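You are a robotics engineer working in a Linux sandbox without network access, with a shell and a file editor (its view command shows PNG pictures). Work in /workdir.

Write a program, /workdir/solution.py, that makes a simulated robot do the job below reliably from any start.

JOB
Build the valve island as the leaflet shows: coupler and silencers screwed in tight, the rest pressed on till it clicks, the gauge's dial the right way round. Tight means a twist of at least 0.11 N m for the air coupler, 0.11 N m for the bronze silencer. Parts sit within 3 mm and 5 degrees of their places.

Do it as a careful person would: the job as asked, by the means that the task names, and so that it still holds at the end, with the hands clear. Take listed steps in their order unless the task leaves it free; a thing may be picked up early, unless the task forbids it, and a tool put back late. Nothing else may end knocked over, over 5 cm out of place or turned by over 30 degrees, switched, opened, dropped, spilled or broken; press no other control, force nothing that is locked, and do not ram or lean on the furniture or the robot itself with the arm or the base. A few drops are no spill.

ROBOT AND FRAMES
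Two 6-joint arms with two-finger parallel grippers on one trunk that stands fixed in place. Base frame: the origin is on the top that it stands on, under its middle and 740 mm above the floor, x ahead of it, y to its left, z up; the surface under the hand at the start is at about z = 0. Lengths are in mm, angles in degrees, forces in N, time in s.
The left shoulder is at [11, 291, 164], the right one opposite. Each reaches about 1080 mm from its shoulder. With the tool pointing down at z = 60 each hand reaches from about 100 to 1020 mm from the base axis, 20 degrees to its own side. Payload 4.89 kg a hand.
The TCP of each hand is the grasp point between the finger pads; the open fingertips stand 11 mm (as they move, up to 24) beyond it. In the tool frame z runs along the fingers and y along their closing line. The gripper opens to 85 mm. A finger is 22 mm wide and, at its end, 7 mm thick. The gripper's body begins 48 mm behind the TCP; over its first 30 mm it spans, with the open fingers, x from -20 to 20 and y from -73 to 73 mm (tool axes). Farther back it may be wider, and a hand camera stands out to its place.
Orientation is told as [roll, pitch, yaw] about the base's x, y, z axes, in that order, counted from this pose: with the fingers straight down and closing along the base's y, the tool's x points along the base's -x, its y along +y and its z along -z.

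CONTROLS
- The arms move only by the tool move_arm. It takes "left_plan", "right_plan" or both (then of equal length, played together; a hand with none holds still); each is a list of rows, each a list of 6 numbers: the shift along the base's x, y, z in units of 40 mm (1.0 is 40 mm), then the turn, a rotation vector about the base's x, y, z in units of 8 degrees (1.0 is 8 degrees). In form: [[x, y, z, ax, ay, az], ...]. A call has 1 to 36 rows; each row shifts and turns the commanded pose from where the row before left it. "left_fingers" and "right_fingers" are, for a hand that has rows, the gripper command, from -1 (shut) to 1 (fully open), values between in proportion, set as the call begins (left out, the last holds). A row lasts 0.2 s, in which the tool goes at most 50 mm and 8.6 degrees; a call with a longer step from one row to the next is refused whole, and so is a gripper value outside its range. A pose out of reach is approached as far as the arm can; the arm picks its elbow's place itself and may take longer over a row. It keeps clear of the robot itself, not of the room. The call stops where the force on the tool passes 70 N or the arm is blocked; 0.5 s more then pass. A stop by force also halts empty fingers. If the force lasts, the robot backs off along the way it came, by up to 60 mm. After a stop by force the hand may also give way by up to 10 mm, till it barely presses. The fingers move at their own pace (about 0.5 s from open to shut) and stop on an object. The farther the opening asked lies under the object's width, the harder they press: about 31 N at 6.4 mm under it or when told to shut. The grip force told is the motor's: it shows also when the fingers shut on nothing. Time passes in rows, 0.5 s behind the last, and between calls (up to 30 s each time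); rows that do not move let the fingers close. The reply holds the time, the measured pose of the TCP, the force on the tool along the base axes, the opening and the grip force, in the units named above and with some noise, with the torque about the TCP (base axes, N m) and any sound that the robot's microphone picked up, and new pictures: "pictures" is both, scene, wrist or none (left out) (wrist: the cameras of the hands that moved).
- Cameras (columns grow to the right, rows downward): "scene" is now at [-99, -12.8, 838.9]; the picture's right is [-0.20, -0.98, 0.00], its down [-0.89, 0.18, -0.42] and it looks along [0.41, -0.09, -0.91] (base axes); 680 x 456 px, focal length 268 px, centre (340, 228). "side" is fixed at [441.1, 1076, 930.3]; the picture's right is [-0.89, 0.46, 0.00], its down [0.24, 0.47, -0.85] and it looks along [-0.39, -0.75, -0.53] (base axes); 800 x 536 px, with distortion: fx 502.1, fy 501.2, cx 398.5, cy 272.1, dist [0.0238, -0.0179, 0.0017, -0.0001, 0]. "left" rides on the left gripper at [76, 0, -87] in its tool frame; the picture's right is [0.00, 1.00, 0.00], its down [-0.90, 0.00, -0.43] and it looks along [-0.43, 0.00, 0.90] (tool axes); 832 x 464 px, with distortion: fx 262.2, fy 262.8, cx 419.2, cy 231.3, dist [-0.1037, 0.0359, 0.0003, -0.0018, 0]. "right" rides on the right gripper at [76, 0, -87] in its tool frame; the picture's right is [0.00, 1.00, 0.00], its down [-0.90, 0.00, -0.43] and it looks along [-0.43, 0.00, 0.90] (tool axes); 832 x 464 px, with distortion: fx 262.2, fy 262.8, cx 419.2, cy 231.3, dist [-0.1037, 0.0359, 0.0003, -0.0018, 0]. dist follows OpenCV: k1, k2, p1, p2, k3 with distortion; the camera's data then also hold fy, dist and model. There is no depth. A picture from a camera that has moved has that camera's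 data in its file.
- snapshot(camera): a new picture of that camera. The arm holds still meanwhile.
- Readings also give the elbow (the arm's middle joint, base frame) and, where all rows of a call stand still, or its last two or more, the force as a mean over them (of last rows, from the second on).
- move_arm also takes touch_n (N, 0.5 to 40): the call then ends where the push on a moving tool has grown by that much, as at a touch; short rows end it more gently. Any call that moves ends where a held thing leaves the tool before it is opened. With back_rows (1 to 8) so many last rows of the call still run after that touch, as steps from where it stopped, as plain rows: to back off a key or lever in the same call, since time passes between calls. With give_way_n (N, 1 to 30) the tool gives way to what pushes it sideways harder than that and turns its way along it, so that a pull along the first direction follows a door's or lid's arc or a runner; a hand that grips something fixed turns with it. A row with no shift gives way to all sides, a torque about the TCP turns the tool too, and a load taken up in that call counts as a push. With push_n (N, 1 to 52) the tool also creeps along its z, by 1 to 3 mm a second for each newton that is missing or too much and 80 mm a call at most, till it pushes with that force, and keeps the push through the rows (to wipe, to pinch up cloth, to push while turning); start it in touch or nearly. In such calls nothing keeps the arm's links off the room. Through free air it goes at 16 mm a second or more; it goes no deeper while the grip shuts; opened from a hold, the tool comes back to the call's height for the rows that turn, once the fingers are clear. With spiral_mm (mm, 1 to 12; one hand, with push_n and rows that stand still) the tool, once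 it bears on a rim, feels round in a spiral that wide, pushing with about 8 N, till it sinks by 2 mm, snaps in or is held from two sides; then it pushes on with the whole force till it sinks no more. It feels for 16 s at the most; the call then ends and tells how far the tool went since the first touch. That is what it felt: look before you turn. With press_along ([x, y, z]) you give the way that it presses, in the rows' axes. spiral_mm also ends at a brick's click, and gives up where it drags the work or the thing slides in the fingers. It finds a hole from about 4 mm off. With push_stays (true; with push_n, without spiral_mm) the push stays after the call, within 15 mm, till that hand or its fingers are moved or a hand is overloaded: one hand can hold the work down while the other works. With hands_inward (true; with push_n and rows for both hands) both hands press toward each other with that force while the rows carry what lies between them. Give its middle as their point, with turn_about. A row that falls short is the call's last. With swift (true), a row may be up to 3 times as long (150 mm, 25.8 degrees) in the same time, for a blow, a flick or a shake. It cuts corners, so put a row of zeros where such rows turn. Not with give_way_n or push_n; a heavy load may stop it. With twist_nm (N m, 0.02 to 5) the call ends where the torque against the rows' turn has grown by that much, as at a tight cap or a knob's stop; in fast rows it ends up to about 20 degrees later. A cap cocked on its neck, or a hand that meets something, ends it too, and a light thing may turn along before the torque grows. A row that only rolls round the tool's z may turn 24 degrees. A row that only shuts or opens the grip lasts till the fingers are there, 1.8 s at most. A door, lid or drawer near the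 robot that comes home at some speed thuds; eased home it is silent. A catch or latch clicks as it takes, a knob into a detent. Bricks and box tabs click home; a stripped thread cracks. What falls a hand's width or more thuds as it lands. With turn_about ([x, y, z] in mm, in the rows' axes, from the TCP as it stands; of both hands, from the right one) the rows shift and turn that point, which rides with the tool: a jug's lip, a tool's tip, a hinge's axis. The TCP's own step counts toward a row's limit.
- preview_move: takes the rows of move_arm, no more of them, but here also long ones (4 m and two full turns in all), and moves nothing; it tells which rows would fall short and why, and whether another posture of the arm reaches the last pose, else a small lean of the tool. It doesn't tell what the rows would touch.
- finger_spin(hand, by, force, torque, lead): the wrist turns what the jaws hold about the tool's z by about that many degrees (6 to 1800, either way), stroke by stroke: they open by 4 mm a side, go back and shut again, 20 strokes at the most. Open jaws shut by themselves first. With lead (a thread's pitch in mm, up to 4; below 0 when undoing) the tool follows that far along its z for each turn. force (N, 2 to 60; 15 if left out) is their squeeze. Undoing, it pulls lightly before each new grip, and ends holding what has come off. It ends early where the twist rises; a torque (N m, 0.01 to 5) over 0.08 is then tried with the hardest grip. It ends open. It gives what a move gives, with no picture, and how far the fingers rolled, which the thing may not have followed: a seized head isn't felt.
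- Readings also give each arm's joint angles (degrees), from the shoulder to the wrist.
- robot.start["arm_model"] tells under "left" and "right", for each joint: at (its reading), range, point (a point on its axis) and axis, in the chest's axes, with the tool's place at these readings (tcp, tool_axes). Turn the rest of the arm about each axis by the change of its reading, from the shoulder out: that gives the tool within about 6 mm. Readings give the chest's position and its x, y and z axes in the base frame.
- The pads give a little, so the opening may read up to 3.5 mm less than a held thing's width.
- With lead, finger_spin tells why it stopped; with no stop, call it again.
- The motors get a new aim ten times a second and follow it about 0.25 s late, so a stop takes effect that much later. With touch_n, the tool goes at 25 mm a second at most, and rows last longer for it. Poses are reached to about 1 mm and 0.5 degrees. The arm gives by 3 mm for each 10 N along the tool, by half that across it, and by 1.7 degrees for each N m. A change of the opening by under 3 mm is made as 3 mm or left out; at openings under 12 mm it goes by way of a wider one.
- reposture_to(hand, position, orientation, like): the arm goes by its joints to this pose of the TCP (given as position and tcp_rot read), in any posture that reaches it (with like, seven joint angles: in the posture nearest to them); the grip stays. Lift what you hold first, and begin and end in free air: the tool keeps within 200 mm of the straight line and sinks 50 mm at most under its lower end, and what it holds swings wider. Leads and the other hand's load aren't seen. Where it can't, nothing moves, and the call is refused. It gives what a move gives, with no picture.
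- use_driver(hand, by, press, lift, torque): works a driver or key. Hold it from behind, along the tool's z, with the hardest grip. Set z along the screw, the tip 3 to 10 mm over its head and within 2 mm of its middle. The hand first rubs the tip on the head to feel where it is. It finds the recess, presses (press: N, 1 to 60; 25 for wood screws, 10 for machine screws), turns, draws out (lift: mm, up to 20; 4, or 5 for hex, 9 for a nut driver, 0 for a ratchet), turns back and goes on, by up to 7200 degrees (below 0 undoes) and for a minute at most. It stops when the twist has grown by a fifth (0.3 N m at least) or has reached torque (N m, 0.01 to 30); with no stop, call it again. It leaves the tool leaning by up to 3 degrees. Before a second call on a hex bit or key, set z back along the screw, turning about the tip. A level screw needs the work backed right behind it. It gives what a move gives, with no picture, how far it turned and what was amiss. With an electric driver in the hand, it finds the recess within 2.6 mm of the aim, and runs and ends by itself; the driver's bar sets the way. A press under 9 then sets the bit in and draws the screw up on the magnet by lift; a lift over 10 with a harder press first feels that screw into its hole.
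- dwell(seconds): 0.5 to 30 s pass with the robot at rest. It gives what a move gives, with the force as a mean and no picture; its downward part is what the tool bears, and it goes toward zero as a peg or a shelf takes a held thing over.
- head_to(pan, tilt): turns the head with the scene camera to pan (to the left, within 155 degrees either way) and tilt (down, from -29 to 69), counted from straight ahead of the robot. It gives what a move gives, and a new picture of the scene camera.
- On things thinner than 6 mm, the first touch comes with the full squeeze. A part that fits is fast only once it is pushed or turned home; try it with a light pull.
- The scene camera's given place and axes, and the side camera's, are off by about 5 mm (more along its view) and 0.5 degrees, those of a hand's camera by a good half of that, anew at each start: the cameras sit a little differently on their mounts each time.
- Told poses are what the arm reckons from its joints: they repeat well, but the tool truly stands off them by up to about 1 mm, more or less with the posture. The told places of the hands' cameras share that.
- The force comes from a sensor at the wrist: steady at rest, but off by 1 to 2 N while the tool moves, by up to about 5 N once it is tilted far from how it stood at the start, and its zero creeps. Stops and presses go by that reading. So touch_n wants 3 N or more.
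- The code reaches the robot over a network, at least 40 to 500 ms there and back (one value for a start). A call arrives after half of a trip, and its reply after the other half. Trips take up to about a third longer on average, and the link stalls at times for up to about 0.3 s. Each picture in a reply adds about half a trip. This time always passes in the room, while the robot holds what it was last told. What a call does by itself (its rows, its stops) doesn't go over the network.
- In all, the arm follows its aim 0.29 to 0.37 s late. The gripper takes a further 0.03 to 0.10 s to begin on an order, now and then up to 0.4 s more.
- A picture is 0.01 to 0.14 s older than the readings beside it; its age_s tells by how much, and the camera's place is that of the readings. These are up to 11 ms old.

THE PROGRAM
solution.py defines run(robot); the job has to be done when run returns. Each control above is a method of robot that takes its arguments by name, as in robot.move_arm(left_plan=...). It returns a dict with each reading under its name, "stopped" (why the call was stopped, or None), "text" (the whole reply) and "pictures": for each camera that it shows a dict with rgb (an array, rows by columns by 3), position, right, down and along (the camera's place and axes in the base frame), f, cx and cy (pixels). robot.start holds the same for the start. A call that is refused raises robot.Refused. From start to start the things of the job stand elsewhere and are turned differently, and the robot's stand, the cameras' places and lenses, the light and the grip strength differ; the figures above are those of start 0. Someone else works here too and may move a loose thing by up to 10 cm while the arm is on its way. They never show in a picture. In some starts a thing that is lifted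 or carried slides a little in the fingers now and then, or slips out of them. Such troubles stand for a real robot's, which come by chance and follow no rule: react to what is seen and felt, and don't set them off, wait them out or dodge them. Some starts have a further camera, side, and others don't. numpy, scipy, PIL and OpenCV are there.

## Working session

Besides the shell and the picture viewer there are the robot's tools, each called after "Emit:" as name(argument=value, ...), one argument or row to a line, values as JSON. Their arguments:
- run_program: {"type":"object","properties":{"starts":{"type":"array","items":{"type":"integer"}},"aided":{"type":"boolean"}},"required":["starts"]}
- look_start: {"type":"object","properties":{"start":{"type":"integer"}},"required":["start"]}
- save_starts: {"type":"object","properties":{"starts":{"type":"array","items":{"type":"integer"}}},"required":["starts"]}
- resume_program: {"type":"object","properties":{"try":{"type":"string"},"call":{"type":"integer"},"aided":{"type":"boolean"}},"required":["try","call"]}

Start 0 reads:
time_s: 0.0
left_position: [554.1, 88.3, 296.0]
left_tcp_rot: [0.0, 0.0, 0.0]
left_wrist_force: [0.0, 0.0, 0.0]
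left_wrist_torque: [0.0, 0.0, 0.0]
left_finger_gap: 85.3
left_grip_force: 0.0
left_joint angles: [20.9, 12.3, 0.0, 83.8, 96.0, 90.0, 20.9]
left_elbow: [141.9, 381.0, 579.1]
right_position: [491.7, -383.0, 277.0]
right_tcp_rot: [-0.2, 0.0, 0.1]
right_wrist_force: [0.0, 0.0, 0.0]
right_wrist_torque: [0.0, 0.0, 0.0]
right_finger_gap: 85.3
right_grip_force: 0.0
right_joint angles: [-13.0, -10.1, 0.0, 109.4, 99.3, 90.2, -13.1]
right_elbow: [-11.0, -396.1, 582.0]
chest position: [0.1, -0.2, 163.9]
chest axes: [[1.0, 0.0004, 0.0], [-0.0004, 1.0, 0.0], [0.0, 0.0, 1.0]]
head pan, tilt: [-11.8, 64.9]
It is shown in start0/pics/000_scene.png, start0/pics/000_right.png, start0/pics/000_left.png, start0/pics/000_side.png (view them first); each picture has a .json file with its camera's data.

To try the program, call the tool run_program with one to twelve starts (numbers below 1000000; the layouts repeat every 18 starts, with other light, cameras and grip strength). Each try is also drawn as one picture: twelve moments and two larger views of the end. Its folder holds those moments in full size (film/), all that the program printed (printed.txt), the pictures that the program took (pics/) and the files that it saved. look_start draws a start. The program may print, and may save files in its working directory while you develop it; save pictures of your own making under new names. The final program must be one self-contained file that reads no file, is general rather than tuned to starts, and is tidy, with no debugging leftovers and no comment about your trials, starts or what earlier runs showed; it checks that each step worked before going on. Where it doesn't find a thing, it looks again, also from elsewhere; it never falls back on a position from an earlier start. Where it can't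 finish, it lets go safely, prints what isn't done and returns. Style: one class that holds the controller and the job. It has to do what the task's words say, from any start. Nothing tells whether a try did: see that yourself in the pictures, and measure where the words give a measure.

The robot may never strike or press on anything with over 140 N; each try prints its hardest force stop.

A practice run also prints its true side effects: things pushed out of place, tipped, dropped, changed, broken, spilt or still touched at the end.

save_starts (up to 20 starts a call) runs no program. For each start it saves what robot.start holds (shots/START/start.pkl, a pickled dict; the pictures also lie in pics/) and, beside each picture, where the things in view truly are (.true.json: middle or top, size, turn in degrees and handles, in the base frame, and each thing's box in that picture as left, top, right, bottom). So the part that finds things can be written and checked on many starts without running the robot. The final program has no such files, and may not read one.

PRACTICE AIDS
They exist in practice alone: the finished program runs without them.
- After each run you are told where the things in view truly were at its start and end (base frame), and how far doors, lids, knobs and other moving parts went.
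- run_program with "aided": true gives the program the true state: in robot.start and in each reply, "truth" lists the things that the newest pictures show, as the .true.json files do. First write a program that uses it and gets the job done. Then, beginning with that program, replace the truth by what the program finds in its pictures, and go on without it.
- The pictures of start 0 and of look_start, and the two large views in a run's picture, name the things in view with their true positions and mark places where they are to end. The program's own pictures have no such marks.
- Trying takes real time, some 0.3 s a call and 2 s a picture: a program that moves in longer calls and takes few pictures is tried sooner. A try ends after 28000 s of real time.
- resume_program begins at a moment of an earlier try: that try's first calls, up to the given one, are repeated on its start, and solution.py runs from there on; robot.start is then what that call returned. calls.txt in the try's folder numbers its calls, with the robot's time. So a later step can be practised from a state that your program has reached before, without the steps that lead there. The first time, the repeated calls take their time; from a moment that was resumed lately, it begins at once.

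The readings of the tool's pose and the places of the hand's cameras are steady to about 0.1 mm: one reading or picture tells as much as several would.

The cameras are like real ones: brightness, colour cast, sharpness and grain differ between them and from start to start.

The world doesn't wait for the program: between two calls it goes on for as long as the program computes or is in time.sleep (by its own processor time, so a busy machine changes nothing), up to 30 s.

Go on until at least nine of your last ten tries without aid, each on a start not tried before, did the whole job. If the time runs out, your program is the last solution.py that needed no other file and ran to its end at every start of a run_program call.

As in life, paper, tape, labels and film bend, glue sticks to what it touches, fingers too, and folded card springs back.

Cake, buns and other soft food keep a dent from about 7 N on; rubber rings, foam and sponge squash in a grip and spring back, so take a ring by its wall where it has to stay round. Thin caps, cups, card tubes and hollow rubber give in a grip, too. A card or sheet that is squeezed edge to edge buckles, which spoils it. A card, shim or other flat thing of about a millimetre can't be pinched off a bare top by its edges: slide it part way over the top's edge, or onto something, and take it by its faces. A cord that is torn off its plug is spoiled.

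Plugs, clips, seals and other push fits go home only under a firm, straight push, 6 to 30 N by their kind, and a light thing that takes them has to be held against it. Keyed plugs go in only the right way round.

```bash
cd /workdir; ls -laR . | head -50; cat start0/pics/*.json; nproc; free -g; python3 --version; python3 -c "import cv2, scipy, numpy; print(cv2.__version__, scipy.__version__, numpy.__version__)"
```

```text
.:
total 16
drwxr-xr-x  4 agent agent 4096 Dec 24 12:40 .
drwxr-xr-x 22 root  root  4096 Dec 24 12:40 ..
drwxr-xr-x  2 agent agent 4096 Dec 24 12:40 pics
drwxr-xr-x  3 agent agent 4096 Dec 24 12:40 start0

./pics:
total 8
drwxr-xr-x 2 agent agent 4096 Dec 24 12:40 .
drwxr-xr-x 4 agent agent 4096 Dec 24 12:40 ..

./start0:
total 12
drwxr-xr-x 3 agent agent 4096 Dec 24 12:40 .
drwxr-xr-x 4 agent agent 4096 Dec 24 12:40 ..
drwxr-xr-x 2 agent agent 4096 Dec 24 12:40 pics

./start0/pics:
total 1972
drwxr-xr-x 2 agent agent   4096 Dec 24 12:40 .
drwxr-xr-x 3 agent agent   4096 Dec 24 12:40 ..
-rw-r--r-- 1 agent agent    268 Jan  1  1970 000_left.json
-rw-r--r-- 1 agent agent 583884 Jan  1  1970 000_left.png
-rw-r--r-- 1 agent agent    274 Jan  1  1970 000_right.json
-rw-r--r-- 1 agent agent 422475 Jan  1  1970 000_right.png
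-rw-r--r-- 1 agent agent    195 Jan  1  1970 000_scene.json
-rw-r--r-- 1 agent agent 371764 Jan  1  1970 000_scene.png
-rw-r--r-- 1 agent agent    274 Jan  1  1970 000_side.json
-rw-r--r-- 1 agent agent 609874 Jan  1  1970 000_side.png
{"position": [477.9, 87.7, 383.0], "right": [-0.0, 1.0, 0.0007], "down": [0.9033, -0.0003, 0.4291], "along": [0.4291, 0.0007, -0.9033], "f": 262.2, "cx": 419.2, "cy": 231.3, "fy": 262.8, "dist": [-0.1037, 0.0359, 0.0003, -0.0018, 0], "model": "radial", "age_s": 0.022}{"position": [416.0, -383.3, 363.7], "right": [-0.0016, 1.0, -0.0032], "down": [0.9031, 0.0029, 0.4295], "along": [0.4295, -0.0022, -0.9031], "f": 262.2, "cx": 419.2, "cy": 231.3, "fy": 262.8, "dist": [-0.1037, 0.0359, 0.0003, -0.0018, 0], "model": "radial", "age_s": 0.034}{"position": [-99.0, -12.8, 838.9], "right": [-0.2043, -0.9789, 0.0], "down": [-0.8867, 0.185, -0.4238], "along": [0.4148, -0.0866, -0.9058], "f": 267.9, "cx": 340.0, "cy": 228.0, "age_s": 0.031}{"position": [441.1, 1076.0, 930.3], "right": [-0.8892, 0.4575, 0.0], "down": [0.2424, 0.4711, -0.8481], "along": [-0.388, -0.7542, -0.5298], "f": 502.1, "cx": 398.5, "cy": 272.1, "fy": 501.2, "dist": [0.0238, -0.0179, 0.0017, -0.0001, 0], "model": "radial", "age_s": 0.023}2
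               total        used        free      shared  buff/cache   available
Mem:               3           0           3           0           0           3
Swap:              0           0           0
Python 3.13.15
4.12.0 1.16.1 2.3.5
```

View /workdir/start0/pics/000_scene.png

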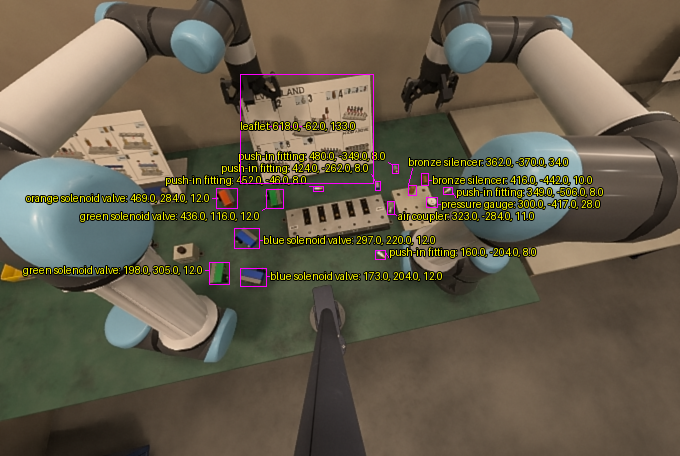

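View /workdir/start0/pics/000_right.png

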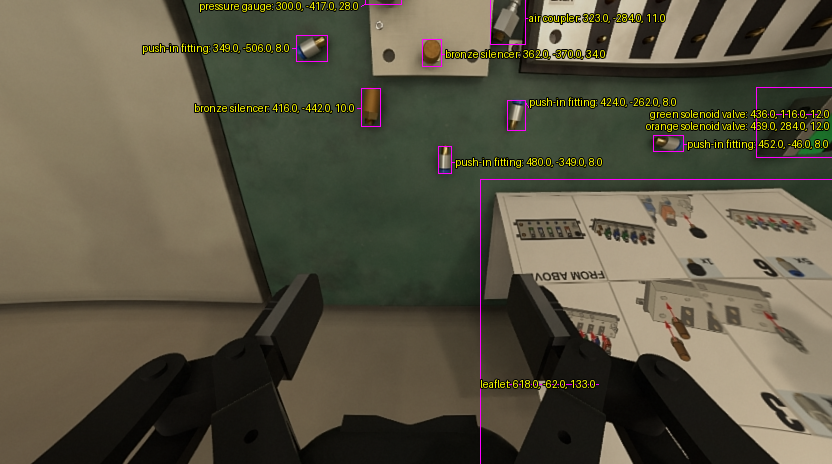

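View /workdir/start0/pics/000_left.png

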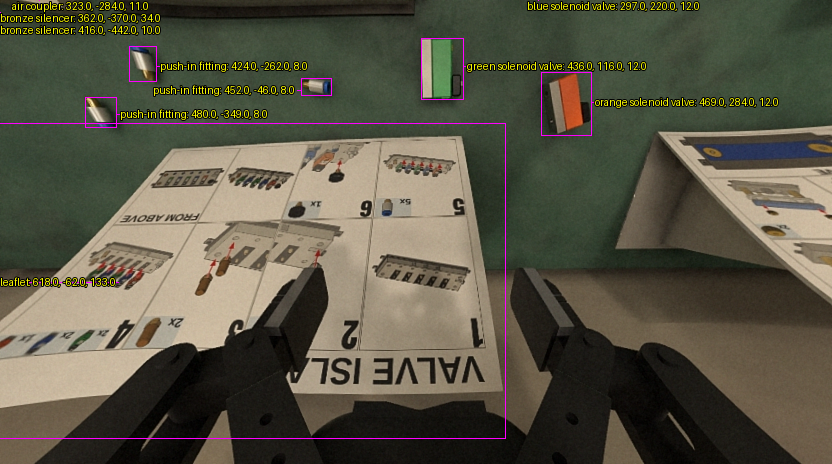

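View /workdir/start0/pics/000_side.png

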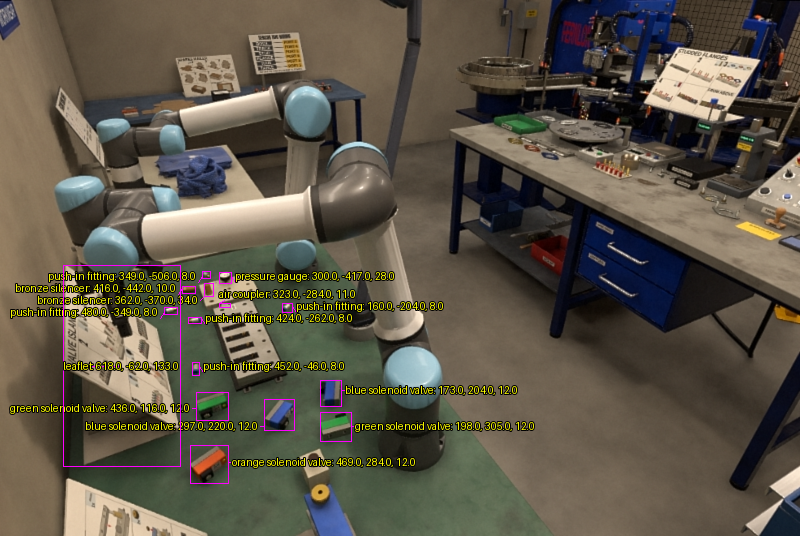

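Emit:
save_starts(
  starts=[0,1,2,3,4,5,6,7,8,9,10,11,12,13,14,15,16,17],
)

```text
shots/0: start.pkl, pics/000_scene.true.json, pics/000_right.true.json, pics/000_left.true.json, pics/000_side.true.json
shots/1: start.pkl, pics/000_scene.true.json, pics/000_right.true.json, pics/000_left.true.json, pics/000_side.true.json
shots/2: start.pkl, pics/000_scene.true.json, pics/000_right.true.json, pics/000_left.true.json, pics/000_side.true.json
shots/3: start.pkl, pics/000_scene.true.json, pics/000_right.true.json, pics/000_left.true.json, pics/000_side.true.json
shots/4: start.pkl, pics/000_scene.true.json, pics/000_right.true.json, pics/000_left.true.json, pics/000_side.true.json
shots/5: start.pkl, pics/000_scene.true.json, pics/000_right.true.json, pics/000_left.true.json, pics/000_side.true.json
shots/6: start.pkl, pics/000_scene.true.json, pics/000_right.true.json, pics/000_left.true.json, pics/000_side.true.json
shots/7: start.pkl, pics/000_scene.true.json, pics/000_right.true.json, pics/000_left.true.json, pics/000_side.true.json
shots/8: start.pkl, pics/000_scene.true.json, pics/000_right.true.json, pics/000_left.true.json, pics/000_side.true.json
shots/9: start.pkl, pics/000_scene.true.json, pics/000_right.true.json, pics/000_left.true.json, pics/000_side.true.json
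shots/10: start.pkl, pics/000_scene.true.json, pics/000_right.true.json, pics/000_left.true.json, pics/000_side.true.json
shots/11: start.pkl, pics/000_scene.true.json, pics/000_right.true.json, pics/000_left.true.json, pics/000_side.true.json
shots/12: start.pkl, pics/000_scene.true.json, pics/000_right.true.json, pics/000_left.true.json, pics/000_side.true.json
shots/13: start.pkl, pics/000_scene.true.json, pics/000_right.true.json, pics/000_left.true.json, pics/000_side.true.json
shots/14: start.pkl, pics/000_scene.true.json, pics/000_right.true.json, pics/000_left.true.json, pics/000_side.true.json
shots/15: start.pkl, pics/000_scene.true.json, pics/000_right.true.json, pics/000_left.true.json, pics/000_side.true.json
shots/16: start.pkl, pics/000_scene.true.json, pics/000_right.true.json, pics/000_left.true.json, pics/000_side.true.json
shots/17: start.pkl, pics/000_scene.true.json, pics/000_right.true.json, pics/000_left.true.json, pics/000_side.true.json
```

```bash
cd /workdir; ls shots/0 shots/0/pics; cat shots/0/pics/000_scene.true.json; echo; python3 -c "
import pickle
d=pickle.load(open('shots/0/start.pkl','rb'))
for k,v in d.items():
    if k=='pictures':
        for c,p in v.items(): print(c,{a:(b.shape if a=='rgb' else b) for a,b in p.items()})
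    else: print(k,repr(v))
"
```

```text
shots/0:
pics
start.pkl

shots/0/pics:
000_left.json
000_left.png
000_left.true.json
000_right.json
000_right.png
000_right.true.json
000_scene.json
000_scene.png
000_scene.true.json
000_side.json
000_side.png
000_side.true.json
{"time_s": 0.0, "things": [{"name": "air coupler", "centre": [323.0, -284.0, 11.0], "size": [24.0, 21.0, 47.0], "yaw": -114.0, "tilt": 90, "foot_top_z": [-5.0, 26.0], "box": [387, 201, 394, 214]}, {"name": "bronze silencer", "centre": [362.0, -370.0, 34.0], "size": [22.0, 20.0, 42.0], "yaw": 90.0, "tilt": 0, "foot_top_z": [13.0, 55.0], "box": [408, 185, 416, 195]}, {"name": "bronze silencer", "centre": [416.0, -442.0, 10.0], "size": [22.0, 20.0, 42.0], "yaw": -100.0, "tilt": 91, "foot_top_z": [-1.0, 20.0], "box": [421, 173, 428, 185]}, {"name": "orange solenoid valve", "centre": [469.0, 284.0, 12.0], "size": [24.0, 64.0, 51.0], "yaw": 149.0, "tilt": 90, "foot_top_z": [0.0, 24.0], "box": [216, 188, 237, 208]}, {"name": "blue solenoid valve", "centre": [173.0, 204.0, 12.0], "size": [24.0, 64.0, 51.0], "yaw": -28.0, "tilt": 90, "foot_top_z": [0.0, 24.0], "box": [240, 268, 266, 286]}, {"name": "green solenoid valve", "centre": [198.0, 305.0, 12.0], "size": [24.0, 64.0, 51.0], "yaw": -121.0, "tilt": 90, "foot_top_z": [0.0, 24.0], "box": [209, 262, 229, 284]}, {"name": "blue solenoid valve", "centre": [297.0, 220.0, 12.0], "size": [24.0, 64.0, 51.0], "yaw": 127.0, "tilt": 90, "foot_top_z": [0.0, 24.0], "box": [234, 228, 259, 248]}, {"name": "green solenoid valve", "centre": [436.0, 116.0, 12.0], "size": [24.0, 64.0, 51.0], "yaw": 88.0, "tilt": 90, "foot_top_z": [0.0, 24.0], "box": [266, 189, 283, 208]}, {"name": "push-in fitting", "centre": [452.0, -46.0, 8.0], "size": [16.0, 16.0, 34.0], "yaw": -101.0, "tilt":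 90, "foot_top_z": [0.0, 16.0], "box": [313, 186, 323, 191]}, {"name": "push-in fitting", "centre": [424.0, -262.0, 8.0], "size": [16.0, 16.0, 34.0], "yaw": -7.0, "tilt": 90, "foot_top_z": [0.0, 16.0], "box": [375, 181, 380, 190]}, {"name": "push-in fitting", "centre": [480.0, -349.0, 8.0], "size": [16.0, 16.0, 34.0], "yaw": -180.0, "tilt": 90, "foot_top_z": [0.0, 16.0], "box": [392, 164, 398, 173]}, {"name": "push-in fitting", "centre": [160.0, -204.0, 8.0], "size": [16.0, 16.0, 34.0], "yaw": -142.0, "tilt": 90, "foot_top_z": [0.0, 16.0], "box": [375, 250, 385, 259]}, {"name": "push-in fitting", "centre": [349.0, -506.0, 8.0], "size": [16.0, 16.0, 34.0], "yaw": 113.0, "tilt": 90, "foot_top_z": [0.0, 16.0], "box": [443, 187, 452, 194]}, {"name": "pressure gauge", "centre": [300.0, -417.0, 28.0], "size": [33.0, 33.0, 37.0], "yaw": -90.0, "tilt": 0, "foot_top_z": [9.0, 46.0], "box": [426, 197, 437, 207]}, {"name": "leaflet", "centre": [618.0, -62.0, 133.0], "size": [420.0, 193.0, 265.0], "yaw": -88.0, "tilt": 0, "foot_top_z": [0.0, 265.0], "box": [240, 74, 373, 183]}]}
stopped None
text 'time_s: 0.0\nleft_position: [554.1, 88.3, 296.0]\nleft_tcp_rot: [0.0, 0.0, 0.0]\nleft_wrist_force: [0.0, 0.0, 0.0]\nleft_wrist_torque: [0.0, 0.0, 0.0]\nleft_finger_gap: 85.3\nleft_grip_force: 0.0\nleft_joint angles: [20.9, 12.3, 0.0, 83.8, 96.0, 90.0, 20.9]\nleft_elbow: [141.9, 381.0, 579.1]\nright_position: [491.7, -383.0, 277.0]\nright_tcp_rot: [-0.2, 0.0, 0.1]\nright_wrist_force: [0.0, 0.0, 0.0]\nright_wrist_torque: [0.0, 0.0, 0.0]\nright_finger_gap: 85.3\nright_grip_force: 0.0\nright_joint angles: [-13.0, -10.1, 0.0, 109.4, 99.3, 90.2, -13.1]\nright_elbow: [-11.0, -396.1, 582.0]\nchest position: [0.1, -0.2, 163.9]\nchest axes: [[1.0, 0.0004, 0.0], [-0.0004, 1.0, 0.0], [0.0, 0.0, 1.0]]\nhead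 pan, tilt: [-11.8, 64.9]'
time_s 0.0
left_position [554.1, 88.3, 296.0]
left_tcp_rot [0.0, 0.0, 0.0]
left_wrist_force [0.0, 0.0, 0.0]
left_wrist_torque [0.0, 0.0, 0.0]
left_finger_gap 85.3
left_grip_force 0.0
left_joint angles [20.9, 12.3, 0.0, 83.8, 96.0, 90.0, 20.9]
left_elbow [141.9, 381.0, 579.1]
right_position [491.7, -383.0, 277.0]
right_tcp_rot [-0.2, 0.0, 0.1]
right_wrist_force [0.0, 0.0, 0.0]
right_wrist_torque [0.0, 0.0, 0.0]
right_finger_gap 85.3
right_grip_force 0.0
right_joint angles [-13.0, -10.1, 0.0, 109.4, 99.3, 90.2, -13.1]
right_elbow [-11.0, -396.1, 582.0]
chest position [0.1, -0.2, 163.9]
chest axes [[1.0, 0.0004, 0.0], [-0.0004, 1.0, 0.0], [0.0, 0.0, 1.0]]
head pan, tilt [-11.8, 64.9]
scene {'position': array([-99. , -12.8, 838.9]), 'right': array([-0.2043, -0.9789,  0.    ]), 'down': array([-0.8867,  0.185 , -0.4238]), 'along': array([ 0.4148, -0.0866, -0.9058]), 'f': 267.9, 'cx': 340.0, 'cy': 228.0, 'age_s': 0.031, 'rgb': (456, 680, 3)}
right {'position': array([ 416. , -383.3,  363.7]), 'right': array([-0.0016,  1.    , -0.0032]), 'down': array([0.9031, 0.0029, 0.4295]), 'along': array([ 0.4295, -0.0022, -0.9031]), 'f': 262.2, 'cx': 419.2, 'cy': 231.3, 'fy': 262.8, 'dist': array([-0.1037,  0.0359,  0.0003, -0.0018,  0.    ]), 'model': 'radial', 'age_s': 0.034, 'rgb': (464, 832, 3)}
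left {'position': array([477.9,  87.7, 383. ]), 'right': array([-0.e+00,  1.e+00,  7.e-04]), 'down': array([ 9.033e-01, -3.000e-04,  4.291e-01]), 'along': array([ 4.291e-01,  7.000e-04, -9.033e-01]), 'f': 262.2, 'cx': 419.2, 'cy': 231.3, 'fy': 262.8, 'dist': array([-0.1037,  0.0359,  0.0003, -0.0018,  0.    ]), 'model': 'radial', 'age_s': 0.022, 'rgb': (464, 832, 3)}
side {'position': array([ 441.1, 1076. ,  930.3]), 'right': array([-0.8892,  0.4575,  0.    ]), 'down': array([ 0.2424,  0.4711, -0.8481]), 'along': array([-0.388 , -0.7542, -0.5298]), 'f': 502.1, 'cx': 398.5, 'cy': 272.1, 'fy': 501.2, 'dist': array([ 0.0238, -0.0179,  0.0017, -0.0001,  0.    ]), 'model': 'radial', 'age_s': 0.023, 'rgb': (536, 800, 3)}
arm_model {'left': {'at': [20.91, 12.28, 0.0, 83.76, 96.01, 90.01, 20.92], 'range': [[-170.0, 170.0], [-95.0, 112.0], [0.0, 0.0], [2.0, 164.0], [-66.0, 273.0], [-170.0, 170.0], [-175.0, 175.0]], 'point': [[60.0, 420.0, 0.0], [10.8, 291.1, 0.0], [10.8, 291.1, 0.0], [141.9, 381.2, 415.3], [506.1, 242.1, 374.0], [460.8, 123.4, 374.0], [554.1, 87.8, 274.0]], 'axis': [[0.0, 0.0, -1.0], [0.3569, 0.9342, 0.0], [0.0, 0.0, 0.0], [0.3569, 0.9342, 0.0], [-0.3569, -0.9342, 0.0], [0.9342, -0.3569, -0.0006], [0.0005, -0.0004, 1.0]], 'slides': [False, False, False, False, False, False, False], 'tcp': [554.1, 87.9, 131.9], 'tool_axes': [[-1.0, -0.0002, 0.0005], [-0.0002, 1.0, 0.0004], [-0.0005, 0.0004, -1.0]]}, 'right': {'at': [-13.04, -10.15, 0.0, 109.45, 99.34, 90.18, -13.14], 'range': [[-170.0, 170.0], [-95.0, 112.0], [0.0, 0.0], [2.0, 164.0], [-66.0, 273.0], [-170.0, 170.0], [-175.0, 175.0]], 'point': [[60.0, -420.0, 0.0], [91.1, -285.6, 0.0], [91.1, -285.6, 0.0], [-11.4, -396.3, 418.4], [365.5, -483.6, 355.1], [394.2, -359.9, 355.0], [491.6, -382.8, 255.1]], 'axis': [[0.0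, 0.0, 1.0], [0.2257, 0.9742, 0.0], [0.0, 0.0, 0.0], [0.2257, 0.9742, 0.0], [-0.2257, -0.9742, 0.0], [-0.9742, 0.2257, -0.0008], [0.0, -0.0032, -1.0]], 'slides': [False, False, False, False, False, False, False], 'tcp': [491.6, -383.2, 113.1], 'tool_axes': [[-1.0, -0.0016, 0.0], [-0.0016, 1.0, -0.0032], [0.0, -0.0032, -1.0]]}}
```

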